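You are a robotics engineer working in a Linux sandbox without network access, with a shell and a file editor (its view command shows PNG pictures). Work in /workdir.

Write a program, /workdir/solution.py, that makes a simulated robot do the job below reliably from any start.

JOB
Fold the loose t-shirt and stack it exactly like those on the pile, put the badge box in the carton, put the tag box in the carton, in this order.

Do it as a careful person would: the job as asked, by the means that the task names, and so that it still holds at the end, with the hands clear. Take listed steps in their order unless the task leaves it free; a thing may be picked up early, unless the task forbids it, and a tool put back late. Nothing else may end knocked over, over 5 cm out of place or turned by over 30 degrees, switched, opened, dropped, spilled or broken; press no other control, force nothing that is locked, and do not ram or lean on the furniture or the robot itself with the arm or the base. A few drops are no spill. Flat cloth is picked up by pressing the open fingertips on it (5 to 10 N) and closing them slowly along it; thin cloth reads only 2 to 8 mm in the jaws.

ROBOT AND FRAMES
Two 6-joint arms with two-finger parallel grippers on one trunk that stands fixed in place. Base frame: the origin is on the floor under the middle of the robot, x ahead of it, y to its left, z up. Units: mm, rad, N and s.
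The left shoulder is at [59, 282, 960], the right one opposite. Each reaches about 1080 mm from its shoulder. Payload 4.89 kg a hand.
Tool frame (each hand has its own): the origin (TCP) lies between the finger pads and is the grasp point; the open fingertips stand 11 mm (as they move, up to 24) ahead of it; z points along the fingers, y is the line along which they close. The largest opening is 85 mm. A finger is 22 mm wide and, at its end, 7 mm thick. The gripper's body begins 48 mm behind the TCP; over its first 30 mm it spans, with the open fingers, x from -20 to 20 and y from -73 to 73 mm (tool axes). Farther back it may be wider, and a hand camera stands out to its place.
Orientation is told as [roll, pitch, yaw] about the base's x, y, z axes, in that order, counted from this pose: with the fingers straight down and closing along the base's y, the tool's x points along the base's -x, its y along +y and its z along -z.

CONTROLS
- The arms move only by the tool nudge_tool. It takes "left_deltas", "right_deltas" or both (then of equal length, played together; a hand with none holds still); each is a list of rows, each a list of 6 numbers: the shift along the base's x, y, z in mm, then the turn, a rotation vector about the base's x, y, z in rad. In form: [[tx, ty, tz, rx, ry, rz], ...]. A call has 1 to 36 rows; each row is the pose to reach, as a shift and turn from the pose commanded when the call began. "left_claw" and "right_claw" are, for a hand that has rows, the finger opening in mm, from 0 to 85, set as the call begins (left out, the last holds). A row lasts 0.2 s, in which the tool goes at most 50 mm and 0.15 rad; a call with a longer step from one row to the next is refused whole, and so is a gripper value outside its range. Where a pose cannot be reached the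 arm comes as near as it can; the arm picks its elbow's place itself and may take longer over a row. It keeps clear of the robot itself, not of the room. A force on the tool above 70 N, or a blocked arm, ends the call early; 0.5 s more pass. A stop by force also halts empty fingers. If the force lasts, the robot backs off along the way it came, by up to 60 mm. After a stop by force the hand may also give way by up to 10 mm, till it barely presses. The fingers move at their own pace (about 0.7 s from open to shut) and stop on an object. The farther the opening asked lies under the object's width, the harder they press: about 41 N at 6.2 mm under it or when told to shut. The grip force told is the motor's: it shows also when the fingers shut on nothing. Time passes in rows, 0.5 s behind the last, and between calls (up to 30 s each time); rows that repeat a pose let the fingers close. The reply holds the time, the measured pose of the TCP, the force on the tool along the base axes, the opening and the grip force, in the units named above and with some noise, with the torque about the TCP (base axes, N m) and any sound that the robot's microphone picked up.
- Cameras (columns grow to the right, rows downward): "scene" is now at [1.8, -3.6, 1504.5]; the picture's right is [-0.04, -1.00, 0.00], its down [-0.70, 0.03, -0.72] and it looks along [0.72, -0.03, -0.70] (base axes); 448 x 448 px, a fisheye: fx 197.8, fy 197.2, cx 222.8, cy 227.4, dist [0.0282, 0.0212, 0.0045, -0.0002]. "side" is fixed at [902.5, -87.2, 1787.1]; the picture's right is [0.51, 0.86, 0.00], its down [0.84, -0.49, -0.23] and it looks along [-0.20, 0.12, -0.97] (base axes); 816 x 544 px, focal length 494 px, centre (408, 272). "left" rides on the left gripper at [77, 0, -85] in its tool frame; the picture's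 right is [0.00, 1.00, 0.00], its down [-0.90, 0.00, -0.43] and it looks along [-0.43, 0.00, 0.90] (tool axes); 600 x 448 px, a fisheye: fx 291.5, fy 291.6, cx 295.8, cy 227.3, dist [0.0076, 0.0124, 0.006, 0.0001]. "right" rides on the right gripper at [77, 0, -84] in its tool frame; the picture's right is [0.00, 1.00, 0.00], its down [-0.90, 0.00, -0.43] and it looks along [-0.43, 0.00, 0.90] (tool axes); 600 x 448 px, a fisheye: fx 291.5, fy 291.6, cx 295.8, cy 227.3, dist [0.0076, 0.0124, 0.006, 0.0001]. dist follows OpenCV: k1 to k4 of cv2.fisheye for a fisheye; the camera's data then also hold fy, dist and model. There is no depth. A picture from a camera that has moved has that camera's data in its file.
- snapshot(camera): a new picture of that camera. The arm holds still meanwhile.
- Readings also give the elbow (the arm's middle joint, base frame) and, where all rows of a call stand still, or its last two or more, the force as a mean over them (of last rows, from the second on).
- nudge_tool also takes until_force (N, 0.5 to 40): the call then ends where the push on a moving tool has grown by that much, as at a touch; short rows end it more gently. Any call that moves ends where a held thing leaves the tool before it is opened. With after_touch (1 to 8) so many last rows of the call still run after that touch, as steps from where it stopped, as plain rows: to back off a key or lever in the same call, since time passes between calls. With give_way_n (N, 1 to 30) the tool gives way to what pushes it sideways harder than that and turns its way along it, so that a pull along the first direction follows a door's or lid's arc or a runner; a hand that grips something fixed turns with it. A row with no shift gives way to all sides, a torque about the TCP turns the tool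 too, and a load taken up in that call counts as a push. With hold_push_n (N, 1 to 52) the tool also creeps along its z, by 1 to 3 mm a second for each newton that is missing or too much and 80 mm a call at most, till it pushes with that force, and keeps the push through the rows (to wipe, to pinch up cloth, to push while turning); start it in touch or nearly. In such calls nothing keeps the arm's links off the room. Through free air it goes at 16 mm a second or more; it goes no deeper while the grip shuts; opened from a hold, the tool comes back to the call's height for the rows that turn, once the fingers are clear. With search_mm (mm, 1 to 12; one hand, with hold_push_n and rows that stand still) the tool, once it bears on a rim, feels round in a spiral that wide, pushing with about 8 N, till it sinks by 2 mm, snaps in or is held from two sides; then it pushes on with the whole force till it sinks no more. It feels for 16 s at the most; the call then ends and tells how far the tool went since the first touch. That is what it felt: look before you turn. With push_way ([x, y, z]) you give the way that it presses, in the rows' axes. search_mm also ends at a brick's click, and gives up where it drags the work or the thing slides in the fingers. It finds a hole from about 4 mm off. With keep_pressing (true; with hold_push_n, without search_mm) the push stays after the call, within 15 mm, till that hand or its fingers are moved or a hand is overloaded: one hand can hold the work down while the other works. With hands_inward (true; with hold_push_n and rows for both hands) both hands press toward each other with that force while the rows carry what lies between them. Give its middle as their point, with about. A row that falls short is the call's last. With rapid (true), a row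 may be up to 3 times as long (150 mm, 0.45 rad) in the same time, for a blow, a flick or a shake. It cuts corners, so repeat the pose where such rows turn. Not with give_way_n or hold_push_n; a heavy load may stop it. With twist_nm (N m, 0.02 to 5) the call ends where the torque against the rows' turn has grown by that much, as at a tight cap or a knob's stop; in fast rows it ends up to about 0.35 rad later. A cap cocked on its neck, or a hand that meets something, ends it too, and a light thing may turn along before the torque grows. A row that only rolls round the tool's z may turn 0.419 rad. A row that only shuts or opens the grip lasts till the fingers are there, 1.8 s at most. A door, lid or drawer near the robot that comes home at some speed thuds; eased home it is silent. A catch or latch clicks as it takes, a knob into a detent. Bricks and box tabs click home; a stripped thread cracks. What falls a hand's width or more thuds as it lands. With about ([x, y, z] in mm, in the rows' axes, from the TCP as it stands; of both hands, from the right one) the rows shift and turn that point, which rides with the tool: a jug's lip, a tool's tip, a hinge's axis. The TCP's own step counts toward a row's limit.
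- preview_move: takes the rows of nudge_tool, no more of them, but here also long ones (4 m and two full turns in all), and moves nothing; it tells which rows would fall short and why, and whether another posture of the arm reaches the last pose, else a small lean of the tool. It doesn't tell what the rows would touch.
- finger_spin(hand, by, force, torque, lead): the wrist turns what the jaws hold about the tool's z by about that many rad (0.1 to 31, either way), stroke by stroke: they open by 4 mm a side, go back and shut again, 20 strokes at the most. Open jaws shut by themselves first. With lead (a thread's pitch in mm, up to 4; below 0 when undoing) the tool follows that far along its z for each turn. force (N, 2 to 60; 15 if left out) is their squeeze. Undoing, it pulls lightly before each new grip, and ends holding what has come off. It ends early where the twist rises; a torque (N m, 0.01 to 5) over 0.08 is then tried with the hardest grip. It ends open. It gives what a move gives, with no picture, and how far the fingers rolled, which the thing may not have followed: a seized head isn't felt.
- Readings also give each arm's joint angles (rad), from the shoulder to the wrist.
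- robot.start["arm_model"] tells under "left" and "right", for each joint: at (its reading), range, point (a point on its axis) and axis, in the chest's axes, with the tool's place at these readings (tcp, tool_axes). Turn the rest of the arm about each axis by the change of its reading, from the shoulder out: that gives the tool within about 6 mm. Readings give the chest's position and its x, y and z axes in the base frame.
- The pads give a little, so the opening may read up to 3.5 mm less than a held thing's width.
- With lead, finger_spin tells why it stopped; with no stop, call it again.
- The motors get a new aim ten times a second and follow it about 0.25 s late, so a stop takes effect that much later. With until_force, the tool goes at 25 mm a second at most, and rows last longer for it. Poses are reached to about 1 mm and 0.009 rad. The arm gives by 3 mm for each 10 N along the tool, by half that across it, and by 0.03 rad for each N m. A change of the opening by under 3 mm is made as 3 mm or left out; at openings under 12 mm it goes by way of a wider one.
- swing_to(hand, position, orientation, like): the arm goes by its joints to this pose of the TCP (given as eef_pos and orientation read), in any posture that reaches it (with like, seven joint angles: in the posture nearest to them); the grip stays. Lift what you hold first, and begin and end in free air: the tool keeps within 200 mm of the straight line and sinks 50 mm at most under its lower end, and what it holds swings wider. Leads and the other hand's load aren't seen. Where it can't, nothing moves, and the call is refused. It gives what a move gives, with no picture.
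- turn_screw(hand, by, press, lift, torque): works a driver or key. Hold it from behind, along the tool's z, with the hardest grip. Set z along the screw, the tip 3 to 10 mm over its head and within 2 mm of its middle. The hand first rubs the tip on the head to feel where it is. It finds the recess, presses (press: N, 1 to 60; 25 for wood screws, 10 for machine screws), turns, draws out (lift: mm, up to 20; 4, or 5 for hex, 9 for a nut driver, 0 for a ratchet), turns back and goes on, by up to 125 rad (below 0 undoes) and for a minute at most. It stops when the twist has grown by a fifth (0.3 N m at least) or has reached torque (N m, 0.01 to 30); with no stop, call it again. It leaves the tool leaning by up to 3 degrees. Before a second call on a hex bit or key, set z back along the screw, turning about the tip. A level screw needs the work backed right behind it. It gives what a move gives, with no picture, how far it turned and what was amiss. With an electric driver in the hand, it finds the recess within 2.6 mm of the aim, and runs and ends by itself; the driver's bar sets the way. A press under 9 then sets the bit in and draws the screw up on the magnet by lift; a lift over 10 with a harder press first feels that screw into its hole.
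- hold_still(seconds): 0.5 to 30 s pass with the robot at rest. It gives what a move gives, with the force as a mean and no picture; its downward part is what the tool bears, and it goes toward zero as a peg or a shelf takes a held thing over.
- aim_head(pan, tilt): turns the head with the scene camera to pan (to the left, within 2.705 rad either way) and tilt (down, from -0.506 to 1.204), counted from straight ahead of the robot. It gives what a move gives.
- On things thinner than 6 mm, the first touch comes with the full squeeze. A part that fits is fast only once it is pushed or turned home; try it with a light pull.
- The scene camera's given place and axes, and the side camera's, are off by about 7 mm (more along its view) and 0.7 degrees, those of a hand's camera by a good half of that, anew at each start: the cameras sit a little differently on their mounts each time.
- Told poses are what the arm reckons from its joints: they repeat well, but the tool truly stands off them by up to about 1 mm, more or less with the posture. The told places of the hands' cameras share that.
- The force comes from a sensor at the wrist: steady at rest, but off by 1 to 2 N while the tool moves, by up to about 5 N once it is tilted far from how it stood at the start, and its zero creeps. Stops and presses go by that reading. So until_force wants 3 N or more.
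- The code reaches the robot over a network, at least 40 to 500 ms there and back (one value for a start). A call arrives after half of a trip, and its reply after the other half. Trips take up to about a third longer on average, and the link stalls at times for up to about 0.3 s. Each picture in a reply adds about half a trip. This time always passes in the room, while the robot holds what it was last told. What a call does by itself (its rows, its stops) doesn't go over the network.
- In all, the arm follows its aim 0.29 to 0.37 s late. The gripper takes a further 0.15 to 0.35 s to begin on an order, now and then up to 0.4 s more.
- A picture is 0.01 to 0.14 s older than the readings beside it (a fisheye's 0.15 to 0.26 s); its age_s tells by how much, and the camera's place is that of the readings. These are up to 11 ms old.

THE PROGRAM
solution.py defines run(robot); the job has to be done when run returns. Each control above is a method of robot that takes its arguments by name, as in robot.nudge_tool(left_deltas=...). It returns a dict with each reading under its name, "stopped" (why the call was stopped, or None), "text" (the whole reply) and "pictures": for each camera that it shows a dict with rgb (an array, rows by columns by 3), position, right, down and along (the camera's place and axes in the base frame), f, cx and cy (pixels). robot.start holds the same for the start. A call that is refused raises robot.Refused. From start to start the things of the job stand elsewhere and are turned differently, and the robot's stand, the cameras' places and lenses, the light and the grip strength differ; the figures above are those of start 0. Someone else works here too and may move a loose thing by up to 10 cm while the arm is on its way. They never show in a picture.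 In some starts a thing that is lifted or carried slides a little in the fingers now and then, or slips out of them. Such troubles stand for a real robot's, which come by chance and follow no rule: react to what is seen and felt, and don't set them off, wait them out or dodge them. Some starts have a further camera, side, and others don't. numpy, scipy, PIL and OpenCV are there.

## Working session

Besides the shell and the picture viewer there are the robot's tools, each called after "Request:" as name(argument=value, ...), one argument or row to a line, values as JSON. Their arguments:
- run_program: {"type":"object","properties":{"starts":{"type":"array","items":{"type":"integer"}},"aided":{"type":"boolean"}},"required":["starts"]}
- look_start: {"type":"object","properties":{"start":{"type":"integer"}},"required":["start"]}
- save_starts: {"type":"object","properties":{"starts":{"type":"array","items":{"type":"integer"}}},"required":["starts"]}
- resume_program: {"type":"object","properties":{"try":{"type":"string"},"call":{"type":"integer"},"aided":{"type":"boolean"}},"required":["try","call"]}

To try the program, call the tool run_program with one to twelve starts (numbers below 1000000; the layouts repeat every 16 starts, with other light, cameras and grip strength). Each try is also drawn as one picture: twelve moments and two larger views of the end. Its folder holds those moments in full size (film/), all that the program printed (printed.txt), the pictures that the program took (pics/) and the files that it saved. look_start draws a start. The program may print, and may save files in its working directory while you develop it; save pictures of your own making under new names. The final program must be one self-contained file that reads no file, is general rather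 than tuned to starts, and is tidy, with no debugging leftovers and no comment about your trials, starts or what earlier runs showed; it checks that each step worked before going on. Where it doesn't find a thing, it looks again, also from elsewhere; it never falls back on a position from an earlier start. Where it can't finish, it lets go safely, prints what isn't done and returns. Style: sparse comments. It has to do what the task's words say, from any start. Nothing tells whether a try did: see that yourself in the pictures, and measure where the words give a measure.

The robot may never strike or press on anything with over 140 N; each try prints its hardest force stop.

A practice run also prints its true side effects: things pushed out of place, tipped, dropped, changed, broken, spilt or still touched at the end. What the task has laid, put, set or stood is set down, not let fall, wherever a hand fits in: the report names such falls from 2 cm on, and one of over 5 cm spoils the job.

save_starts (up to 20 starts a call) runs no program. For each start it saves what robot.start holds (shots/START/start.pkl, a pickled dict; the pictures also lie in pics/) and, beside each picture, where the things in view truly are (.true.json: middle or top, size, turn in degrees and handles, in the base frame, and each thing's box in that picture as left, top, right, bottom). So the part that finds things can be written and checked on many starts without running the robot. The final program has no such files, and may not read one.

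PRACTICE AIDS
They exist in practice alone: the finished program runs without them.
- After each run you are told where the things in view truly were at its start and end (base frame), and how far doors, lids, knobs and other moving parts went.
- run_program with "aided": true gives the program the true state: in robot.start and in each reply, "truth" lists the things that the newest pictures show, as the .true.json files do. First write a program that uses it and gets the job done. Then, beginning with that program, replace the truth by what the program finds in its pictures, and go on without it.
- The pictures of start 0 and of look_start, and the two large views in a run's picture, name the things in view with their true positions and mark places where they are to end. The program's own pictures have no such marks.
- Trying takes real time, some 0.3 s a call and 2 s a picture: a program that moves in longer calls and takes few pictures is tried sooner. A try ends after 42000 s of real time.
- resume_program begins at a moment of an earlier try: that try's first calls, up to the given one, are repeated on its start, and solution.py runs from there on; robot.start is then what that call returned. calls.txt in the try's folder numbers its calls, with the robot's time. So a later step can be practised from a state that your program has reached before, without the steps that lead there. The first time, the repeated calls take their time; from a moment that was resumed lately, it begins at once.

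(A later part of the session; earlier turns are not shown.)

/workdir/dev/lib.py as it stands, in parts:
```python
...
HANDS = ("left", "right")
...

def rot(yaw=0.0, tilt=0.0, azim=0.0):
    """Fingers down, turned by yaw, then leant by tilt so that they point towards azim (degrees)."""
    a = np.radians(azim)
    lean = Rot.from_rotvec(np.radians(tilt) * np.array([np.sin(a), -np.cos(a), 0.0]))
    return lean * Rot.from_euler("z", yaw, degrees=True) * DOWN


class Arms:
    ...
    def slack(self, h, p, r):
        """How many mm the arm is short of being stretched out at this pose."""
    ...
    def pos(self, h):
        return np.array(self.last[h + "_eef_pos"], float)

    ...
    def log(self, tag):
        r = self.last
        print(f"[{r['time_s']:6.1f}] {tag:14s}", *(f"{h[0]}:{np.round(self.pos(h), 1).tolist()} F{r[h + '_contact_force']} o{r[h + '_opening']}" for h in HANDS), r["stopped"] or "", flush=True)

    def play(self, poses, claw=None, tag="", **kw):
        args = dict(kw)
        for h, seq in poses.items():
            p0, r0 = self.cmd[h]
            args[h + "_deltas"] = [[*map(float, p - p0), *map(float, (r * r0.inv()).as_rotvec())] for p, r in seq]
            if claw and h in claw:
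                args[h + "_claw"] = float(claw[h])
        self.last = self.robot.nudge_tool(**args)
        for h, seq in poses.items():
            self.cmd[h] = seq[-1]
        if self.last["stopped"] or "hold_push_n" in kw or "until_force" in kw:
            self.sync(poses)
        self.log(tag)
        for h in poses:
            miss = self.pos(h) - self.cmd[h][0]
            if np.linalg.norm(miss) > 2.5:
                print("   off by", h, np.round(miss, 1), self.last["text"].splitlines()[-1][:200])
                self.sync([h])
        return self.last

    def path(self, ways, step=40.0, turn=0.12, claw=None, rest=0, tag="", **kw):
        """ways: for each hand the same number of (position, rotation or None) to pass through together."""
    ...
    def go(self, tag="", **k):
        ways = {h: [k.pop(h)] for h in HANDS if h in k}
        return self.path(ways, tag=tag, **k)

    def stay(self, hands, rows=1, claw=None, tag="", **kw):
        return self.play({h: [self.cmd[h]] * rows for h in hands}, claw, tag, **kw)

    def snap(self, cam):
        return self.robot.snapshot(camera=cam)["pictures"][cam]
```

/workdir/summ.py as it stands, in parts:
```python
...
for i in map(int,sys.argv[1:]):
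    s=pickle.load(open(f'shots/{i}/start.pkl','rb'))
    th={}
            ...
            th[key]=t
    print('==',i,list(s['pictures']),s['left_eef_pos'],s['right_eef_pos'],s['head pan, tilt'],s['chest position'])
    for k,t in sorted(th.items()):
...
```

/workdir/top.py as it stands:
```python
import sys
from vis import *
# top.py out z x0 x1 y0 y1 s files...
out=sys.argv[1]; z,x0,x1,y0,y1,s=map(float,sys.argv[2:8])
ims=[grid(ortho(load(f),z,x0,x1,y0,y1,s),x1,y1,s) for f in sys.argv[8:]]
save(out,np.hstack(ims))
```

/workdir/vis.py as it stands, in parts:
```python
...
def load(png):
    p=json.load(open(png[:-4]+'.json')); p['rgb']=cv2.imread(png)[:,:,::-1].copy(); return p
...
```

Request:
run_program(
  starts=[1,2,3,5,6,7,8,9,10,12,13,14],
  aided=true,
)

```text
start 1: the program ran to its end; ended at 5 s after 6 calls; force stops 0; side effects: none; picture: runs/006_start1/film.png
truly, at the start (base frame, mm): yellow t-shirt middle [841.0, 99.0, 747.0], its own corners (two of the hem, then the upper outer ends) [[610.0, 265.0, 747.0], [610.0, -68.0, 747.0], [956.0, -154.0, 748.0], [956.0, 351.0, 748.0]], the middle of its top edge [1044.0, 99.0, 747.0], 100% lying open; badge box middle [713.0, -109.0, 758.0], turned -100.0 degrees; order carton top [953.0, -320.0, 749.0], turned -97.0 degrees; tag box middle [694.0, 301.0, 758.0], turned -111.0 degrees
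truly, at the end (base frame, mm): yellow t-shirt middle [841.0, 99.0, 747.0], its own corners (two of the hem, then the upper outer ends) [[610.0, 265.0, 747.0], [610.0, -68.0, 747.0], [956.0, -154.0, 748.0], [956.0, 351.0, 748.0]], the middle of its top edge [1044.0, 99.0, 747.0], 100% lying open; badge box middle [713.0, -109.0, 758.0], turned -100.0 degrees; order carton top [953.0, -320.0, 749.0], turned -97.0 degrees; tag box middle [694.0, 301.0, 758.0], turned -111.0 degrees; folded yellow t-shirt middle [912.0, 499.0, 776.0], turned -106.0 degrees; folded yellow t-shirt middle [910.0, 502.0, 755.0], turned -108.0 degrees; carton middle [953.0, -320.0, 767.0], turned -97.0 degrees
t0 1798655983.8905807
[   1.9] A              l:[699.5, 230.1, 1129.5] F[0.0, 0.2, 0.3] o85.2 r:[700.0, -59.5, 1129.4] F[-0.3, -0.3, 0.5] o85.2 
[   4.9] B              l:[829.4, 500.6, 1059.3] F[-0.1, -0.5, -0.4] o85.2 r:[829.9, -269.9, 1050.0] F[0.0, -0.2, -0.1] o85.2 
t1 1798656004.3015962

start 2: the program ran to its end; ended at 6 s after 6 calls; force stops 0; side effects: none; picture: runs/006_start2/film.png
truly, at the start (base frame, mm): yellow t-shirt middle [841.0, 99.0, 747.0], its own corners (two of the hem, then the upper outer ends) [[610.0, 265.0, 747.0], [610.0, -68.0, 747.0], [956.0, -154.0, 748.0], [956.0, 351.0, 748.0]], the middle of its top edge [1044.0, 99.0, 747.0], 100% lying open; badge box middle [679.0, -129.0, 758.0], turned -78.0 degrees; order carton top [959.0, -283.0, 749.0], turned -119.0 degrees; tag box middle [778.0, 381.0, 758.0], turned -79.0 degrees; folded yellow t-shirt middle [964.0, 514.0, 776.0], turned -88.0 degrees; folded yellow t-shirt middle [963.0, 518.0, 755.0], turned -91.0 degrees
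truly, at the end (base frame, mm): yellow t-shirt middle [841.0, 99.0, 747.0], its own corners (two of the hem, then the upper outer ends) [[610.0, 265.0, 747.0], [610.0, -68.0, 747.0], [956.0, -154.0, 748.0], [956.0, 351.0, 748.0]], the middle of its top edge [1044.0, 99.0, 747.0], 100% lying open; badge box middle [679.0, -129.0, 758.0], turned -78.0 degrees; order carton top [959.0, -283.0, 749.0], turned -119.0 degrees; tag box middle [778.0, 381.0, 758.0], turned -79.0 degrees; folded yellow t-shirt middle [964.0, 514.0, 776.0], turned -88.0 degrees; carton middle [959.0, -283.0, 767.0], turned -119.0 degrees; folded yellow t-shirt middle [963.0, 518.0, 755.0], turned -91.0 degrees
t0 1798656017.5540512
[   2.2] A              l:[699.9, 230.1, 1130.0] F[0.3, 0.4, 0.1] o85.1 r:[699.9, -59.8, 1129.8] F[0.4, -1.1, 0.2] o85.1 
[   5.0] B              l:[830.2, 500.6, 1059.3] F[-0.1, -0.8, 0.4] o85.1 r:[830.1, -270.3, 1050.2] F[-0.2, -0.4, 0.7] o85.1 
t1 1798656036.5379777

start 3: the program ran to its end; ended at 5 s after 6 calls; force stops 0; side effects: none; picture: runs/006_start3/film.png
truly, at the start (base frame, mm): yellow t-shirt middle [841.0, 99.0, 747.0], its own corners (two of the hem, then the upper outer ends) [[610.0, 265.0, 747.0], [610.0, -68.0, 747.0], [956.0, -154.0, 748.0], [956.0, 351.0, 748.0]], the middle of its top edge [1044.0, 99.0, 747.0], 100% lying open; badge box middle [742.0, -192.0, 758.0], turned -100.0 degrees; order carton top [882.0, -335.0, 749.0], turned -119.0 degrees; tag box middle [669.0, 331.0, 758.0], turned -75.0 degrees; carton middle [882.0, -335.0, 767.0], turned -119.0 degrees; folded yellow t-shirt middle [881.0, 532.0, 776.0], turned -106.0 degrees; folded yellow t-shirt middle [880.0, 536.0, 755.0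], turned -109.0 degrees
truly, at the end (base frame, mm): yellow t-shirt middle [841.0, 99.0, 747.0], its own corners (two of the hem, then the upper outer ends) [[610.0, 265.0, 747.0], [610.0, -68.0, 747.0], [956.0, -154.0, 748.0], [956.0, 351.0, 748.0]], the middle of its top edge [1044.0, 99.0, 747.0], 100% lying open; badge box middle [742.0, -192.0, 758.0], turned -100.0 degrees; order carton top [882.0, -335.0, 749.0], turned -119.0 degrees; tag box middle [669.0, 331.0, 758.0], turned -75.0 degrees; folded yellow t-shirt middle [881.0, 532.0, 776.0], turned -106.0 degrees; carton middle [882.0, -335.0, 767.0], turned -119.0 degrees; folded yellow t-shirt middle [880.0, 536.0, 755.0], turned -109.0 degrees
t0 1798655981.69801
[   2.2] A              l:[699.8, 230.4, 1130.2] F[-0.7, 0.8, 0.8] o85.3 r:[699.6, -58.7, 1129.7] F[-1.4, -0.1, -0.8] o85.3 
[   4.8] B              l:[829.6, 500.6, 1059.1] F[0.7, 0.0, -0.3] o85.3 r:[829.8, -269.8, 1049.7] F[-1.1, 0.2, -0.6] o85.3 
t1 1798656001.9193914

start 5: the program ran to its end; ended at 7 s after 6 calls; force stops 0; side effects: none; picture: runs/006_start5/film.png
truly, at the start (base frame, mm): yellow t-shirt middle [841.0, 99.0, 747.0], its own corners (two of the hem, then the upper outer ends) [[610.0, 265.0, 747.0], [610.0, -68.0, 747.0], [956.0, -154.0, 748.0], [956.0, 351.0, 748.0]], the middle of its top edge [1044.0, 99.0, 747.0], 100% lying open; badge box middle [807.0, -151.0, 758.0], turned -84.0 degrees; order carton top [954.0, -313.0, 749.0], turned -110.0 degrees; tag box middle [722.0, 304.0, 758.0], turned -60.0 degrees; folded yellow t-shirt middle [770.0, 505.0, 776.0], turned -69.0 degrees; folded yellow t-shirt middle [768.0, 510.0, 755.0], turned -72.0 degrees
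truly, at the end (base frame, mm): yellow t-shirt middle [841.0, 99.0, 747.0], its own corners (two of the hem, then the upper outer ends) [[610.0, 265.0, 747.0], [610.0, -68.0, 747.0], [956.0, -154.0, 748.0], [956.0, 351.0, 748.0]], the middle of its top edge [1044.0, 99.0, 747.0], 100% lying open; badge box middle [807.0, -151.0, 758.0], turned -84.0 degrees; order carton top [954.0, -313.0, 749.0], turned -110.0 degrees; tag box middle [722.0, 304.0, 758.0], turned -60.0 degrees; folded yellow t-shirt middle [770.0, 505.0, 776.0], turned -69.0 degrees; folded yellow t-shirt middle [768.0, 510.0, 755.0], turned -72.0 degrees; carton middle [954.0, -313.0, 767.0], turned -110.0 degrees
t0 1798655983.8450768
[   2.4] A              l:[699.5, 229.8, 1130.0] F[0.4, -0.4, -1.7] o85.2 r:[700.2, -59.6, 1129.4] F[0.3, -0.8, -0.6] o85.2 
[   5.8] B              l:[829.3, 500.4, 1059.5] F[0.0, -0.3, -1.2] o85.2 r:[829.7, -270.0, 1050.0] F[0.2, 0.3, -0.1] o85.2 
t1 1798656010.2642

start 6: the program ran to its end; ended at 7 s after 6 calls; force stops 0; side effects: none; picture: runs/006_start6/film.png
truly, at the start (base frame, mm): yellow t-shirt middle [841.0, 99.0, 747.0], its own corners (two of the hem, then the upper outer ends) [[610.0, 265.0, 747.0], [610.0, -68.0, 747.0], [956.0, -154.0, 748.0], [956.0, 351.0, 748.0]], the middle of its top edge [1044.0, 99.0, 747.0], 100% lying open; badge box middle [801.0, -201.0, 758.0], turned -69.0 degrees; order carton top [965.0, -288.0, 749.0], turned -54.0 degrees; tag box middle [846.0, 347.0, 758.0], turned -110.0 degrees; folded yellow t-shirt middle [800.0, 522.0, 776.0], turned -87.0 degrees; folded yellow t-shirt middle [800.0, 527.0, 755.0], turned -89.0 degrees
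truly, at the end (base frame, mm): yellow t-shirt middle [841.0, 99.0, 747.0], its own corners (two of the hem, then the upper outer ends) [[610.0, 265.0, 747.0], [610.0, -68.0, 747.0], [956.0, -154.0, 748.0], [956.0, 351.0, 748.0]], the middle of its top edge [1044.0, 99.0, 747.0], 100% lying open; badge box middle [801.0, -201.0, 758.0], turned -69.0 degrees; order carton top [965.0, -288.0, 749.0], turned -54.0 degrees; tag box middle [846.0, 347.0, 758.0], turned -110.0 degrees; folded yellow t-shirt middle [800.0, 522.0, 776.0], turned -87.0 degrees; folded yellow t-shirt middle [800.0, 527.0, 755.0], turned -89.0 degrees; carton middle [965.0, -288.0, 767.0], turned -54.0 degrees
t0 1798656017.631518
[   2.3] A              l:[700.1, 230.1, 1130.1] F[1.2, -0.7, -0.3] o85.2 r:[700.3, -59.1, 1129.4] F[-0.8, 0.0, -0.7] o85.2 
[   6.0] B              l:[830.2, 501.2, 1059.7] F[0.5, -0.7, 1.0] o85.2 r:[830.5, -270.0, 1050.1] F[-0.9, 0.2, 0.2] o85.2 
t1 1798656042.0553303

start 7: the program ran to its end; ended at 6 s after 6 calls; force stops 0; side effects: none; picture: runs/006_start7/film.png
truly, at the start (base frame, mm): yellow t-shirt middle [841.0, 99.0, 747.0], its own corners (two of the hem, then the upper outer ends) [[610.0, 266.0, 747.0], [610.0, -67.0, 747.0], [956.0, -153.0, 748.0], [956.0, 351.0, 748.0]], the middle of its top edge [1044.0, 99.0, 747.0], 100% lying open; badge box middle [767.0, -171.0, 758.0], turned -82.0 degrees; order carton top [851.0, -327.0, 749.0], turned -87.0 degrees; tag box middle [780.0, 321.0, 758.0], turned -92.0 degrees; carton middle [851.0, -327.0, 767.0], turned -87.0 degrees
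truly, at the end (base frame, mm): yellow t-shirt middle [841.0, 99.0, 747.0], its own corners (two of the hem, then the upper outer ends) [[610.0, 266.0, 747.0], [610.0, -67.0, 747.0], [956.0, -153.0, 748.0], [956.0, 351.0, 748.0]], the middle of its top edge [1044.0, 99.0, 747.0], 100% lying open; badge box middle [767.0, -171.0, 758.0], turned -82.0 degrees; order carton top [851.0, -327.0, 749.0], turned -87.0 degrees; tag box middle [780.0, 321.0, 758.0], turned -92.0 degrees; carton middle [851.0, -327.0, 767.0], turned -87.0 degrees; folded yellow t-shirt middle [938.0, 502.0, 776.0], turned -74.0 degrees; folded yellow t-shirt middle [937.0, 510.0, 755.0], turned -77.0 degrees
t0 1798655984.6195853
[   2.2] A              l:[699.8, 229.8, 1129.6] F[-0.9, -0.6, 0.0] o85.3 r:[700.0, -59.8, 1129.4] F[-0.3, -0.5, 0.0] o85.3 
[   5.5] B              l:[830.2, 500.2, 1060.2] F[-0.5, -0.1, 0.1] o85.3 r:[830.5, -270.1, 1049.4] F[0.0, -0.1, 0.5] o85.3 
t1 1798656006.9392254

start 8: the program ran to its end; ended at 5 s after 6 calls; force stops 0; side effects: none; picture: runs/006_start8/film.png
truly, at the start (base frame, mm): yellow t-shirt middle [841.0, 99.0, 747.0], its own corners (two of the hem, then the upper outer ends) [[610.0, 266.0, 747.0], [610.0, -67.0, 747.0], [956.0, -153.0, 748.0], [956.0, 351.0, 748.0]], the middle of its top edge [1044.0, 99.0, 747.0], 100% lying open; badge box middle [857.0, -179.0, 758.0], turned -94.0 degrees; order carton top [913.0, -331.0, 749.0], turned -85.0 degrees; tag box middle [747.0, 312.0, 758.0], turned -125.0 degrees; folded yellow t-shirt middle [971.0, 482.0, 776.0], turned -111.0 degrees; folded yellow t-shirt middle [970.0, 490.0, 755.0], turned -114.0 degrees; carton middle [913.0, -331.0, 767.0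], turned -85.0 degrees
truly, at the end (base frame, mm): yellow t-shirt middle [841.0, 99.0, 747.0], its own corners (two of the hem, then the upper outer ends) [[610.0, 266.0, 747.0], [610.0, -67.0, 747.0], [956.0, -153.0, 748.0], [956.0, 351.0, 748.0]], the middle of its top edge [1044.0, 99.0, 747.0], 100% lying open; badge box middle [857.0, -179.0, 758.0], turned -94.0 degrees; order carton top [913.0, -331.0, 749.0], turned -85.0 degrees; tag box middle [747.0, 312.0, 758.0], turned -125.0 degrees; carton middle [913.0, -331.0, 767.0], turned -85.0 degrees; folded yellow t-shirt middle [971.0, 482.0, 776.0], turned -111.0 degrees; folded yellow t-shirt middle [970.0, 490.0, 755.0], turned -114.0 degrees
t0 1798656013.449035
[   2.4] A              l:[699.5, 230.3, 1130.1] F[0.9, 0.1, -0.6] o85.2 r:[699.8, -60.1, 1130.2] F[-1.0, 0.4, -0.6] o85.2 
[   4.9] B              l:[829.7, 500.5, 1059.9] F[0.7, -0.4, -0.4] o85.2 r:[830.3, -270.4, 1049.6] F[-0.6, 0.4, -0.5] o85.2 
t1 1798656032.4647176

start 9: the program ran to its end; ended at 7 s after 6 calls; force stops 0; side effects: none; picture: runs/006_start9/film.png
truly, at the start (base frame, mm): yellow t-shirt middle [841.0, 99.0, 747.0], its own corners (two of the hem, then the upper outer ends) [[610.0, 265.0, 747.0], [610.0, -68.0, 747.0], [956.0, -154.0, 748.0], [956.0, 351.0, 748.0]], the middle of its top edge [1044.0, 99.0, 747.0], 100% lying open; badge box middle [773.0, -164.0, 758.0], turned -74.0 degrees; order carton top [961.0, -299.0, 749.0], turned -88.0 degrees; tag box middle [755.0, 325.0, 758.0], turned -89.0 degrees; carton middle [961.0, -299.0, 767.0], turned -88.0 degrees
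truly, at the end (base frame, mm): yellow t-shirt middle [841.0, 99.0, 747.0], its own corners (two of the hem, then the upper outer ends) [[610.0, 265.0, 747.0], [610.0, -68.0, 747.0], [956.0, -154.0, 748.0], [956.0, 351.0, 748.0]], the middle of its top edge [1044.0, 99.0, 747.0], 100% lying open; badge box middle [773.0, -164.0, 758.0], turned -74.0 degrees; order carton top [961.0, -299.0, 749.0], turned -88.0 degrees; tag box middle [755.0, 325.0, 758.0], turned -89.0 degrees; folded yellow t-shirt middle [878.0, 503.0, 776.0], turned -105.0 degrees; folded yellow t-shirt middle [876.0, 506.0, 755.0], turned -108.0 degrees; carton middle [961.0, -299.0, 767.0], turned -88.0 degrees
t0 1798655983.9444854
[   2.5] A              l:[700.1, 230.3, 1130.0] F[0.6, -0.2, -0.4] o85.1 r:[699.7, -59.7, 1129.9] F[-0.4, -0.2, -0.2] o85.1 
[   6.2] B              l:[830.0, 500.3, 1059.2] F[0.2, -0.1, 0.3] o85.1 r:[830.5, -270.0, 1049.6] F[-0.3, 0.2, 0.4] o85.1 
t1 1798656009.8412054

start 10: the program ran to its end; ended at 6 s after 6 calls; force stops 0; side effects: none; picture: runs/006_start10/film.png
truly, at the start (base frame, mm): yellow t-shirt middle [841.0, 99.0, 747.0], its own corners (two of the hem, then the upper outer ends) [[610.0, 265.0, 747.0], [610.0, -68.0, 747.0], [956.0, -154.0, 748.0], [956.0, 351.0, 748.0]], the middle of its top edge [1044.0, 99.0, 747.0], 100% lying open; badge box middle [853.0, -163.0, 758.0], turned -106.0 degrees; order carton top [958.0, -293.0, 749.0], turned -92.0 degrees; tag box middle [736.0, 347.0, 758.0], turned -58.0 degrees; carton middle [958.0, -293.0, 767.0], turned -92.0 degrees; folded yellow t-shirt middle [887.0, 528.0, 776.0], turned -98.0 degrees; folded yellow t-shirt middle [885.0, 525.0, 755.0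], turned -101.0 degrees
truly, at the end (base frame, mm): yellow t-shirt middle [841.0, 99.0, 747.0], its own corners (two of the hem, then the upper outer ends) [[610.0, 265.0, 747.0], [610.0, -68.0, 747.0], [956.0, -154.0, 748.0], [956.0, 351.0, 748.0]], the middle of its top edge [1044.0, 99.0, 747.0], 100% lying open; badge box middle [853.0, -163.0, 758.0], turned -106.0 degrees; order carton top [958.0, -293.0, 749.0], turned -92.0 degrees; tag box middle [736.0, 347.0, 758.0], turned -58.0 degrees; folded yellow t-shirt middle [887.0, 528.0, 776.0], turned -98.0 degrees; folded yellow t-shirt middle [885.0, 525.0, 755.0], turned -101.0 degrees; carton middle [958.0, -293.0, 767.0], turned -92.0 degrees
t0 1798656017.5172505
[   2.4] A              l:[700.2, 230.4, 1129.5] F[0.2, 0.1, 1.3] o85.3 r:[699.9, -59.2, 1130.2] F[-0.3, -0.1, 0.4] o85.3 
[   5.3] B              l:[829.9, 500.5, 1059.4] F[-0.2, 0.1, 0.9] o85.3 r:[830.0, -270.0, 1050.1] F[-0.3, -0.1, 0.0] o85.3 
t1 1798656036.1341474

start 12: the program ran to its end; ended at 7 s after 6 calls; force stops 0; side effects: none; picture: runs/006_start12/film.png
truly, at the start (base frame, mm): yellow t-shirt middle [841.0, 99.0, 747.0], its own corners (two of the hem, then the upper outer ends) [[610.0, 265.0, 747.0], [610.0, -68.0, 747.0], [956.0, -154.0, 748.0], [956.0, 351.0, 748.0]], the middle of its top edge [1044.0, 99.0, 747.0], 100% lying open; badge box middle [842.0, -166.0, 758.0], turned -102.0 degrees; order carton top [894.0, -322.0, 749.0], turned -96.0 degrees; tag box middle [695.0, 350.0, 758.0], turned -66.0 degrees; carton middle [894.0, -322.0, 767.0], turned -96.0 degrees
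truly, at the end (base frame, mm): yellow t-shirt middle [841.0, 99.0, 747.0], its own corners (two of the hem, then the upper outer ends) [[610.0, 265.0, 747.0], [610.0, -68.0, 747.0], [956.0, -154.0, 748.0], [956.0, 351.0, 748.0]], the middle of its top edge [1044.0, 99.0, 747.0], 100% lying open; badge box middle [842.0, -166.0, 758.0], turned -102.0 degrees; order carton top [894.0, -322.0, 749.0], turned -96.0 degrees; tag box middle [695.0, 350.0, 758.0], turned -66.0 degrees; carton middle [894.0, -322.0, 767.0], turned -96.0 degrees; folded yellow t-shirt middle [963.0, 516.0, 776.0], turned -107.0 degrees; folded yellow t-shirt middle [961.0, 521.0, 755.0], turned -110.0 degrees
t0 1798655984.9597642
[   2.1] A              l:[700.1, 230.3, 1130.2] F[0.1, 0.0, 0.3] o85.3 r:[700.1, -59.7, 1129.8] F[-0.2, 0.2, -0.9] o85.3 
[   5.7] B              l:[829.7, 500.0, 1059.7] F[0.1, -0.2, 0.7] o85.3 r:[829.8, -270.0, 1049.4] F[-0.2, -0.4, -0.4] o85.3 
t1 1798656009.2994444

start 13: the program ran to its end; ended at 7 s after 6 calls; force stops 0; side effects: none; picture: runs/006_start13/film.png
truly, at the start (base frame, mm): yellow t-shirt middle [841.0, 99.0, 747.0], its own corners (two of the hem, then the upper outer ends) [[610.0, 265.0, 747.0], [610.0, -68.0, 747.0], [956.0, -154.0, 748.0], [956.0, 351.0, 748.0]], the middle of its top edge [1044.0, 99.0, 747.0], 100% lying open; badge box middle [823.0, -151.0, 758.0], turned -59.0 degrees; order carton top [875.0, -328.0, 749.0], turned -104.0 degrees; tag box middle [744.0, 316.0, 758.0], turned -100.0 degrees; carton middle [875.0, -328.0, 767.0], turned -104.0 degrees
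truly, at the end (base frame, mm): yellow t-shirt middle [841.0, 99.0, 747.0], its own corners (two of the hem, then the upper outer ends) [[610.0, 265.0, 747.0], [610.0, -68.0, 747.0], [956.0, -154.0, 748.0], [956.0, 351.0, 748.0]], the middle of its top edge [1044.0, 99.0, 747.0], 100% lying open; badge box middle [823.0, -151.0, 758.0], turned -59.0 degrees; order carton top [875.0, -328.0, 749.0], turned -104.0 degrees; tag box middle [744.0, 316.0, 758.0], turned -100.0 degrees; folded yellow t-shirt middle [851.0, 489.0, 776.0], turned -94.0 degrees; carton middle [875.0, -328.0, 767.0], turned -104.0 degrees; folded yellow t-shirt middle [849.0, 488.0, 755.0], turned -97.0 degrees
t0 1798656017.6300957
[   3.3] A              l:[699.8, 229.8, 1129.7] F[0.5, 0.0, 0.1] o85.3 r:[700.4, -60.0, 1129.9] F[-1.0, -0.1, -1.0] o85.3 
[   6.0] B              l:[829.9, 500.6, 1059.9] F[0.7, 0.2, 0.3] o85.3 r:[830.4, -269.5, 1049.8] F[0.0, -0.3, -1.2] o85.3 
t1 1798656043.411623

start 14: the program ran to its end; ended at 6 s after 6 calls; force stops 0; side effects: none; picture: runs/006_start14/film.png
truly, at the start (base frame, mm): yellow t-shirt middle [841.0, 99.0, 747.0], its own corners (two of the hem, then the upper outer ends) [[610.0, 265.0, 747.0], [610.0, -68.0, 747.0], [956.0, -154.0, 748.0], [956.0, 351.0, 748.0]], the middle of its top edge [1044.0, 99.0, 747.0], 100% lying open; badge box middle [734.0, -141.0, 758.0], turned -113.0 degrees; order carton top [958.0, -259.0, 749.0], turned -108.0 degrees; tag box middle [761.0, 343.0, 758.0], turned -99.0 degrees; carton middle [958.0, -259.0, 767.0], turned -108.0 degrees
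truly, at the end (base frame, mm): yellow t-shirt middle [841.0, 99.0, 747.0], its own corners (two of the hem, then the upper outer ends) [[610.0, 265.0, 747.0], [610.0, -68.0, 747.0], [956.0, -154.0, 748.0], [956.0, 351.0, 748.0]], the middle of its top edge [1044.0, 99.0, 747.0], 100% lying open; badge box middle [734.0, -141.0, 758.0], turned -113.0 degrees; order carton top [958.0, -259.0, 749.0], turned -108.0 degrees; tag box middle [761.0, 343.0, 758.0], turned -99.0 degrees; folded yellow t-shirt middle [966.0, 467.0, 776.0], turned -78.0 degrees; carton middle [958.0, -259.0, 767.0], turned -108.0 degrees; folded yellow t-shirt middle [965.0, 477.0, 755.0], turned -80.0 degrees
t0 1798656018.254189
[   2.2] A              l:[700.3, 230.5, 1129.9] F[0.3, -0.7, 0.1] o85.0 r:[700.0, -59.3, 1129.4] F[-0.5, 0.2, 0.0] o85.0 
[   5.5] B              l:[830.3, 500.0, 1059.8] F[-0.1, -1.0, -0.1] o85.0 r:[830.4, -270.4, 1049.4] F[0.2, 0.4, 0.8] o85.0 
t1 1798656040.1511908
```

```bash
cd /workdir/runs; ls; for d in 0*; do grep -E "^t[01]" $d/printed.txt | tr '\n' ' '; echo $d; done
```

```text
002_start0
003_start0
004_start0
005_start0
006_start1
006_start10
006_start12
006_start13
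006_start14
006_start2
006_start3
006_start5
006_start6
006_start7
006_start8
006_start9
002_start0
003_start0
004_start0
005_start0
t0 1798655983.8905807 t1 1798656004.3015962 006_start1
t0 1798656017.5172505 t1 1798656036.1341474 006_start10
t0 1798655984.9597642 t1 1798656009.2994444 006_start12
t0 1798656017.6300957 t1 1798656043.411623 006_start13
t0 1798656018.254189 t1 1798656040.1511908 006_start14
t0 1798656017.5540512 t1 1798656036.5379777 006_start2
t0 1798655981.69801 t1 1798656001.9193914 006_start3
t0 1798655983.8450768 t1 1798656010.2642 006_start5
t0 1798656017.631518 t1 1798656042.0553303 006_start6
t0 1798655984.6195853 t1 1798656006.9392254 006_start7
t0 1798656013.449035 t1 1798656032.4647176 006_start8
t0 1798655983.9444854 t1 1798656009.8412054 006_start9
```

```bash
cd /workdir; P=runs/005_start0/pics; python3 top.py /tmp/a.png 757 560 860 -70 270 2 $P/061_side.png; python3 -c "
import cv2,numpy as np
a=cv2.imread('/tmp/a.png')
def z(f,r0,r1,c0,c1): return cv2.resize(cv2.imread('$P/'+f)[r0:r1,c0:c1],(500,600),interpolation=cv2.INTER_CUBIC)
cv2.imwrite('/tmp/a.png',np.hstack([a,z('051_scene.png',190,262,160,220),z('050_right.png',90,282,220,380)]))"
```

```text
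(no output)
```

View /tmp/a.png

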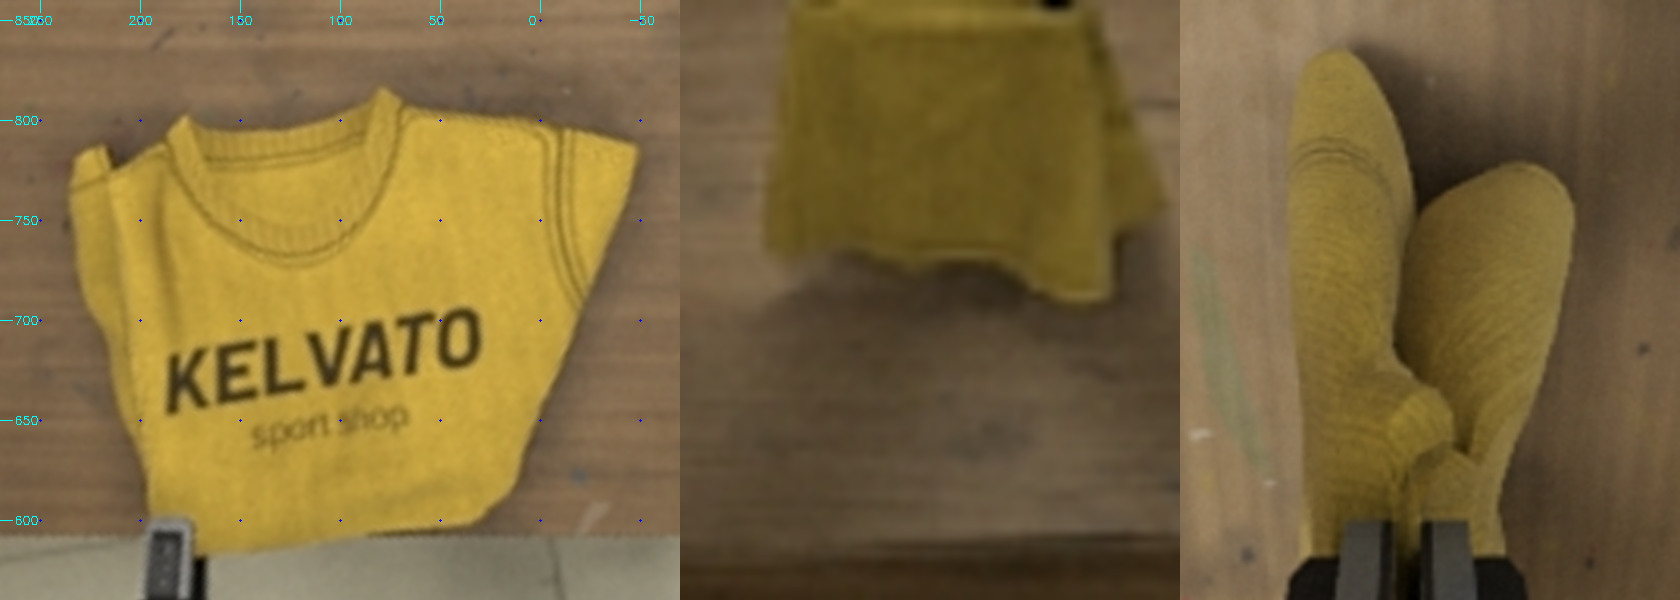

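```bash
cd /workdir; python3 - <<'E'
s=open('/workdir/dev/lib.py').read()
s=s.replace('''        print(f"[{r['time_s']:6.1f}] {tag:14s}",''','''        note(f"[{r['time_s']:6.1f} {time.time() - T0:5.0f}] {tag:10s}",''').replace(''', r["stopped"] or "", flush=True)''',''', (r["stopped"] or "")[:70])''')
s=s.replace('print("   off by"','note("   off by"')
s=s.replace('''def rot(''','''T0 = time.time()


def note(*a):
    with open("log.txt", "a") as f:
        print(*a, file=f)


def rot(''',1)
open('/workdir/dev/lib.py','w').write(s)
import pickle,json,glob
tab={}
for i in range(16):
    st=pickle.load(open(f'shots/{i}/start.pkl','rb'))
    tab[i]=[round(v) for v in st['left_eef_pos']]
piles={0:(769,498,-104),1:(912,499,-106),2:(964,514,-88),3:(881,532,-106),4:(774,520,-101),5:(770,505,-69),6:(800,522,-87),7:(938,502,-74),8:(971,482,-111),9:(878,503,-105),10:(887,528,-98),11:(816,511,-85),12:(963,516,-107),13:(851,489,-94),14:(966,467,-78)}
open('dev/which.py','w').write(f'''
SIG = {tab}
PILES = {piles}


def which(robot):
    p = np.array(robot.start["left_eef_pos"])
    return min(SIG, key=lambda k: np.linalg.norm(p - SIG[k]))
''')
E
cat > dev/e6.py <<'E'

Z = np.array([0, 0, 1.0])
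VAR = {
    0: dict(),
    4: dict(open2=26),
    6: dict(open2=70),
    11: dict(shake=8),
    13: dict(push=False, beyond=60),
    5: dict(sh=83, hem=78, end_tilt=25),
}


def pinch(A, hands, push):
    for h in hands:
        A.go(**{h: (A.cmd[h][0] - 26 * Z, None)}, until_force=4, step=5, tag="touch")
    if push:
        A.stay(hands, 2, claw={h: 0 for h in hands}, hold_push_n=8, tag="close")
    else:
        A.go(**{h: (A.pos(h) - 1.5 * Z, None) for h in hands}, tag="press")
        A.stay(hands, 4, claw={h: 0 for h in hands}, tag="close")


def run(robot):
    A = Arms(robot)
    k = which(robot)
    V = dict(sh=90, hem=71, open2=40, shake=0, push=True, beyond=10, end_tilt=50); V.update(VAR[k]); note(k, V)
    c0, c1 = 98.5, 110.0
    sh, hem = V["sh"], V["hem"]
    A.go(left=([990, c0 + sh, 830], rot(0, 24)), right=([635, c0 + hem, 830], rot()), claw={"left": 40, "right": 40}, step=48, tag="over")
    A.go(left=([1007, c0 + sh, 781], None), right=([635, c0 + hem, 778], None), tag="near")
    pinch(A, HANDS, V["push"])
    xl, xr = 1003, 631
    def both(pts, **k):
        A.path({"left": [([xl, y, 745 + h], rot(0, t)) for y, h, t, _, _ in pts], "right": [([xr, y, 745 + h], rot()) for _, _, _, y, h in pts]}, **k)
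    hl, hr = 2 * sh + 25, 2 * hem + 25
    both([(c0 + sh, 100, 28, c0 + hem, 100), (185, 365, 42, 175, 350), (c1 - sh - 2, hl + 5, 42, c1 - hem - 2, hr + 5), (c1 - sh - 12, hl, 42, c1 - hem - 12, hr)], step=28, tag="flap")
    both([(c1 - 8, (hl + 36) / 2, 34, c1 - 8, (hr + 36) / 2), (c1 + sh - 16, 36, 26, c1 + hem - 16, 36)], step=20, tag="lay")
    A.snap("right")
    both([(c1 + sh - 16, 36, 26, c1 + hem - 16, 36)] * 2 + [(c1 + sh + 7, 48, 26, c1 + hem + 7, 48), (c1 + sh + 17, 100, 26, c1 + hem + 17, 100)], step=15, claw={"left": 20, "right": 20}, tag="off")
    A.go(left=([800, 110, 1000], rot(-90)), right=([560, -170, 900], rot(55, 65, 55)), step=48, turn=0.145, claw={"left": V["open2"], "right": 85}, tag="away")
    A.snap("side"); A.snap("left")
    xm = 822
    A.go(left=([xm, c1, 781], rot(-90)), step=48, tag="near")
    pinch(A, ["left"], V["push"])
    A.snap("left")
    px, py, yaw = PILES[k]; az = yaw + 90
    c = np.array([px, py, 787.0]); u = np.array([np.cos(np.radians(az)), np.sin(np.radians(az)), 0]); v = np.cross(Z, u)
    A.go(left=([xm, c1, 1040], None), step=30, rest=1, tag="lift")
    A.snap("left"); A.snap("right"); A.snap("scene")
    p0 = c + (114 + V["beyond"]) * u + 250 * Z
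    t0 = next(t for t in range(0, 70, 2) if A.slack("left", p0, rot(az - 90, t, az)) > 12)
    A.go(left=(p0, rot(az - 90, t0, az)), step=35, rest=2, tag="carry")
    A.snap("left"); A.snap("right")
    pa = p0 - 22 * Z - 6 * u; pb = c - 112 * u + 30 * Z
    way = [(pa, None)]
    n = 16
    for i in range(1, n + 1):
        f = i / n
        way.append((pa + f * (pb - pa) + V["shake"] * (-1) ** i * (i < n) * v, rot(az - 90, t0 + (V["end_tilt"] - t0) * f ** 2, az)))
    A.path({"left": way}, step=40, turn=0.145, tag="lay")
    A.snap("left"); A.snap("right")
    A.path({"left": [(pb, None), (pb, None), (pb - 30 * u + 15 * Z, None), (pb - 50 * u + 70 * Z, None)]}, step=20, claw={"left": 25}, tag="off")
    A.go(left=(c - 20 * u + 260 * Z, rot(az, 8, az)), right=([700, 130, 830], rot(60, 75, 75)), step=48, turn=0.145, claw={"left": 85}, tag="away")
    A.snap("left"); A.snap("right"); A.snap("side")
    note([t for t in A.last.get("truth", []) if t["name"] == "yellow t-shirt"])
E
sed -i 's/        return self.robot.snapshot(camera=cam)\["pictures"\]\[cam\]/        r = self.robot.snapshot(camera=cam)\n        self.last = {**self.last, **r}\n        return r["pictures"][cam]/' dev/lib.py
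cat dev/lib.py dev/which.py dev/e6.py > solution.py
cat > dev/dry.py <<'E'
# dry run: kinematic stand-in for the robot, reports reach slack and row limits
import sys,pickle,importlib.util,os,numpy as np
from scipy.spatial.transform import Rotation as Rot
sp=importlib.util.spec_from_file_location('s','/workdir/solution.py'); S=importlib.util.module_from_spec(sp); sp.loader.exec_module(S)
sys.path.insert(0,'/workdir/dev'); from reach import A as RA
os.chdir('/tmp')
class Fake:
    class Refused(Exception): pass
    def __init__(s,k):
        s.start=pickle.load(open(f'/workdir/shots/{k}/start.pkl','rb')); s.st=dict(s.start); s.n=0
    def nudge_tool(s,**a):
        s.n+=1; s.st=dict(s.st); s.st['stopped']=None
        for h in('left','right'):
            rows=a.get(h+'_deltas')
            if rows is None: continue
            assert len(rows)<=36
            p=np.array(s.st[h+'_eef_pos']); r=Rot.from_euler('xyz',s.st[h+'_orientation']); prev=np.zeros(6); m=1e9
            for w in np.array(rows):
                assert np.linalg.norm(w[:3]-prev[:3])<=50.01 and (Rot.from_rotvec(w[3:])*Rot.from_rotvec(prev[3:]).inv()).magnitude()<=.1501,(s.n,w,prev)
                prev=w; sl=RA.slack(h,p+w[:3],Rot.from_rotvec(w[3:])*r*S.DOWN)
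                if sl<m: m=sl; at=p+w[:3]
            if m<8: print('  call',s.n,h,'slack',round(m,1),at.round())
            q=p+prev[:3]
            if 'until_force' in a: q[2]=max(q[2],770)
            s.st[h+'_eef_pos']=q.tolist(); s.st[h+'_orientation']=(Rot.from_rotvec(prev[3:])*r).as_euler('xyz').tolist(); n=len(rows)
        s.st['time_s']+=n*.2+.7
        return s.st
    def snapshot(s,camera): return {'pictures':{camera:s.start['pictures'][camera]}}
for k in map(int,sys.argv[1:]):
    f=Fake(k); S.run(f); print(k,'calls',f.n,'time',round(f.st['time_s']))
E
python3 dev/dry.py 0 4 6 11 13 5
```

```text
0 calls 17 time 43
4 calls 17 time 43
6 calls 17 time 43
11 calls 17 time 43
13 calls 19 time 47
5 calls 17 time 43
```

```bash
cd /workdir; sed -i 's/\[700, 130, 830\], rot(60, 75, 75)/[720, 150, 850], rot(70, 60, 70)/' dev/e6.py; cat dev/lib.py dev/which.py dev/e6.py > solution.py; python3 dev/dry.py 0
```

```text
0 calls 17 time 43
```

Request:
run_program(
  starts=[0,4,6,11,13,5],
  aided=true,
)

```text
start 0: the program ran to its end; ended at 55 s after 31 calls; force stops 0; side effects: none; picture: runs/007_start0/film.png
truly, at the start (base frame, mm): yellow t-shirt middle [841.0, 99.0, 747.0], its own corners (two of the hem, then the upper outer ends) [[610.0, 265.0, 747.0], [610.0, -68.0, 747.0], [956.0, -154.0, 748.0], [956.0, 351.0, 748.0]], the middle of its top edge [1044.0, 99.0, 747.0], 100% lying open; badge box middle [781.0, -135.0, 758.0], turned -101.0 degrees; order carton top [955.0, -259.0, 749.0], turned -74.0 degrees; tag box middle [714.0, 332.0, 758.0], turned -65.0 degrees; folded yellow t-shirt middle [769.0, 498.0, 776.0], turned -104.0 degrees; folded yellow t-shirt middle [767.0, 500.0, 755.0], turned -107.0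 degrees
truly, at the end (base frame, mm): yellow t-shirt middle [766.0, 497.0, 802.0], its own corners (two of the hem, then the upper outer ends) [[854.0, 503.0, 793.0], [846.0, 470.0, 795.0], [817.0, 531.0, 797.0], [805.0, 437.0, 814.0]], the middle of its top edge [868.0, 469.0, 788.0], 26% lying open; badge box middle [781.0, -135.0, 758.0], turned -101.0 degrees; order carton top [955.0, -259.0, 749.0], turned -74.0 degrees; tag box middle [714.0, 332.0, 758.0], turned -65.0 degrees; folded yellow t-shirt middle [769.0, 498.0, 776.0], turned -104.0 degrees; folded yellow t-shirt middle [767.0, 500.0, 755.0], turned -107.0 degrees

start 4: the program ran to its end; ended at 60 s after 31 calls; force stops 0; side effects: none; picture: runs/007_start4/film.png
truly, at the start (base frame, mm): yellow t-shirt middle [841.0, 99.0, 747.0], its own corners (two of the hem, then the upper outer ends) [[610.0, 265.0, 747.0], [610.0, -68.0, 747.0], [956.0, -154.0, 748.0], [956.0, 351.0, 748.0]], the middle of its top edge [1044.0, 99.0, 747.0], 100% lying open; badge box middle [725.0, -143.0, 758.0], turned -99.0 degrees; order carton top [892.0, -336.0, 749.0], turned -60.0 degrees; tag box middle [824.0, 316.0, 758.0], turned -97.0 degrees; folded yellow t-shirt middle [774.0, 520.0, 776.0], turned -101.0 degrees; folded yellow t-shirt middle [772.0, 519.0, 755.0], turned -103.0 degrees
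truly, at the end (base frame, mm): yellow t-shirt middle [809.0, 513.0, 804.0], its own corners (two of the hem, then the upper outer ends) [[884.0, 545.0, 790.0], [781.0, 423.0, 787.0], [891.0, 509.0, 746.0], [909.0, 569.0, 751.0]], the middle of its top edge [890.0, 485.0, 786.0], 24% lying open; badge box middle [725.0, -143.0, 758.0], turned -99.0 degrees; order carton top [892.0, -336.0, 749.0], turned -60.0 degrees; tag box middle [824.0, 316.0, 758.0], turned -97.0 degrees; folded yellow t-shirt middle [774.0, 520.0, 776.0], turned -101.0 degrees; folded yellow t-shirt middle [772.0, 519.0, 755.0], turned -103.0 degrees

start 6: the program ran to its end; ended at 65 s after 31 calls; force stops 0; side effects: none; picture: runs/007_start6/film.png
truly, at the start (base frame, mm): yellow t-shirt middle [841.0, 99.0, 747.0], its own corners (two of the hem, then the upper outer ends) [[610.0, 265.0, 747.0], [610.0, -68.0, 747.0], [956.0, -154.0, 748.0], [956.0, 351.0, 748.0]], the middle of its top edge [1044.0, 99.0, 747.0], 100% lying open; badge box middle [801.0, -201.0, 758.0], turned -69.0 degrees; order carton top [965.0, -288.0, 749.0], turned -54.0 degrees; tag box middle [846.0, 347.0, 758.0], turned -110.0 degrees; folded yellow t-shirt middle [800.0, 522.0, 776.0], turned -87.0 degrees; folded yellow t-shirt middle [800.0, 527.0, 755.0], turned -89.0 degrees
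truly, at the end (base frame, mm): yellow t-shirt middle [785.0, 518.0, 803.0], its own corners (two of the hem, then the upper outer ends) [[864.0, 532.0, 798.0], [865.0, 507.0, 795.0], [822.0, 551.0, 795.0], [829.0, 459.0, 818.0]], the middle of its top edge [893.0, 523.0, 788.0], 25% lying open; badge box middle [801.0, -201.0, 758.0], turned -69.0 degrees; order carton top [965.0, -288.0, 749.0], turned -54.0 degrees; tag box middle [846.0, 347.0, 758.0], turned -110.0 degrees; folded yellow t-shirt middle [800.0, 522.0, 776.0], turned -87.0 degrees; folded yellow t-shirt middle [800.0, 527.0, 755.0], turned -89.0 degrees

start 11: the program ran to its end; ended at 53 s after 31 calls; force stops 0; side effects: none; picture: runs/007_start11/film.png
truly, at the start (base frame, mm): yellow t-shirt middle [841.0, 99.0, 747.0], its own corners (two of the hem, then the upper outer ends) [[610.0, 265.0, 747.0], [610.0, -68.0, 747.0], [956.0, -154.0, 748.0], [956.0, 351.0, 748.0]], the middle of its top edge [1044.0, 99.0, 747.0], 100% lying open; badge box middle [761.0, -112.0, 758.0], turned -86.0 degrees; order carton top [946.0, -258.0, 749.0], turned -93.0 degrees; tag box middle [710.0, 345.0, 758.0], turned -109.0 degrees; folded yellow t-shirt middle [816.0, 511.0, 776.0], turned -85.0 degrees; folded yellow t-shirt middle [816.0, 517.0, 755.0], turned -88.0 degrees; carton middle [946.0, -258.0, 767.0], turned -93.0 degrees
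truly, at the end (base frame, mm): yellow t-shirt middle [825.0, 504.0, 805.0], its own corners (two of the hem, then the upper outer ends) [[905.0, 603.0, 787.0], [898.0, 501.0, 792.0], [879.0, 517.0, 801.0], [916.0, 481.0, 796.0]], the middle of its top edge [926.0, 494.0, 797.0], 25% lying open; badge box middle [761.0, -112.0, 758.0], turned -86.0 degrees; order carton top [946.0, -258.0, 749.0], turned -93.0 degrees; tag box middle [710.0, 345.0, 758.0], turned -109.0 degrees; folded yellow t-shirt middle [816.0, 511.0, 776.0], turned -85.0 degrees; folded yellow t-shirt middle [816.0, 517.0, 755.0], turned -88.0 degrees

start 13: the program ran to its end; ended at 58 s after 33 calls; force stops 0; side effects: none; picture: runs/007_start13/film.png
truly, at the start (base frame, mm): yellow t-shirt middle [841.0, 99.0, 747.0], its own corners (two of the hem, then the upper outer ends) [[610.0, 265.0, 747.0], [610.0, -68.0, 747.0], [956.0, -154.0, 748.0], [956.0, 351.0, 748.0]], the middle of its top edge [1044.0, 99.0, 747.0], 100% lying open; badge box middle [823.0, -151.0, 758.0], turned -59.0 degrees; order carton top [875.0, -328.0, 749.0], turned -104.0 degrees; tag box middle [744.0, 316.0, 758.0], turned -100.0 degrees; carton middle [875.0, -328.0, 767.0], turned -104.0 degrees
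truly, at the end (base frame, mm): yellow t-shirt middle [851.0, 487.0, 801.0], its own corners (two of the hem, then the upper outer ends) [[948.0, 500.0, 794.0], [940.0, 478.0, 796.0], [910.0, 533.0, 805.0], [899.0, 427.0, 808.0]], the middle of its top edge [955.0, 471.0, 789.0], 26% lying open; badge box middle [823.0, -151.0, 758.0], turned -59.0 degrees; order carton top [875.0, -328.0, 749.0], turned -104.0 degrees; tag box middle [744.0, 316.0, 758.0], turned -100.0 degrees; folded yellow t-shirt middle [851.0, 489.0, 776.0], turned -94.0 degrees; folded yellow t-shirt middle [849.0, 488.0, 755.0], turned -97.0 degrees

start 5: the program ran to its end; ended at 64 s after 31 calls; force stops 0; side effects: none; picture: runs/007_start5/film.png
truly, at the start (base frame, mm): yellow t-shirt middle [841.0, 99.0, 747.0], its own corners (two of the hem, then the upper outer ends) [[610.0, 265.0, 747.0], [610.0, -68.0, 747.0], [956.0, -154.0, 748.0], [956.0, 351.0, 748.0]], the middle of its top edge [1044.0, 99.0, 747.0], 100% lying open; badge box middle [807.0, -151.0, 758.0], turned -84.0 degrees; order carton top [954.0, -313.0, 749.0], turned -110.0 degrees; tag box middle [722.0, 304.0, 758.0], turned -60.0 degrees; folded yellow t-shirt middle [770.0, 505.0, 776.0], turned -69.0 degrees; folded yellow t-shirt middle [768.0, 510.0, 755.0], turned -72.0 degrees
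truly, at the end (base frame, mm): yellow t-shirt middle [763.0, 499.0, 802.0], its own corners (two of the hem, then the upper outer ends) [[845.0, 544.0, 794.0], [834.0, 521.0, 799.0], [790.0, 541.0, 796.0], [819.0, 453.0, 808.0]], the middle of its top edge [867.0, 533.0, 788.0], 25% lying open; badge box middle [807.0, -151.0, 758.0], turned -84.0 degrees; order carton top [954.0, -313.0, 749.0], turned -110.0 degrees; tag box middle [722.0, 304.0, 758.0], turned -60.0 degrees; folded yellow t-shirt middle [770.0, 505.0, 776.0], turned -69.0 degrees; folded yellow t-shirt middle [768.0, 510.0, 755.0], turned -72.0 degrees
```

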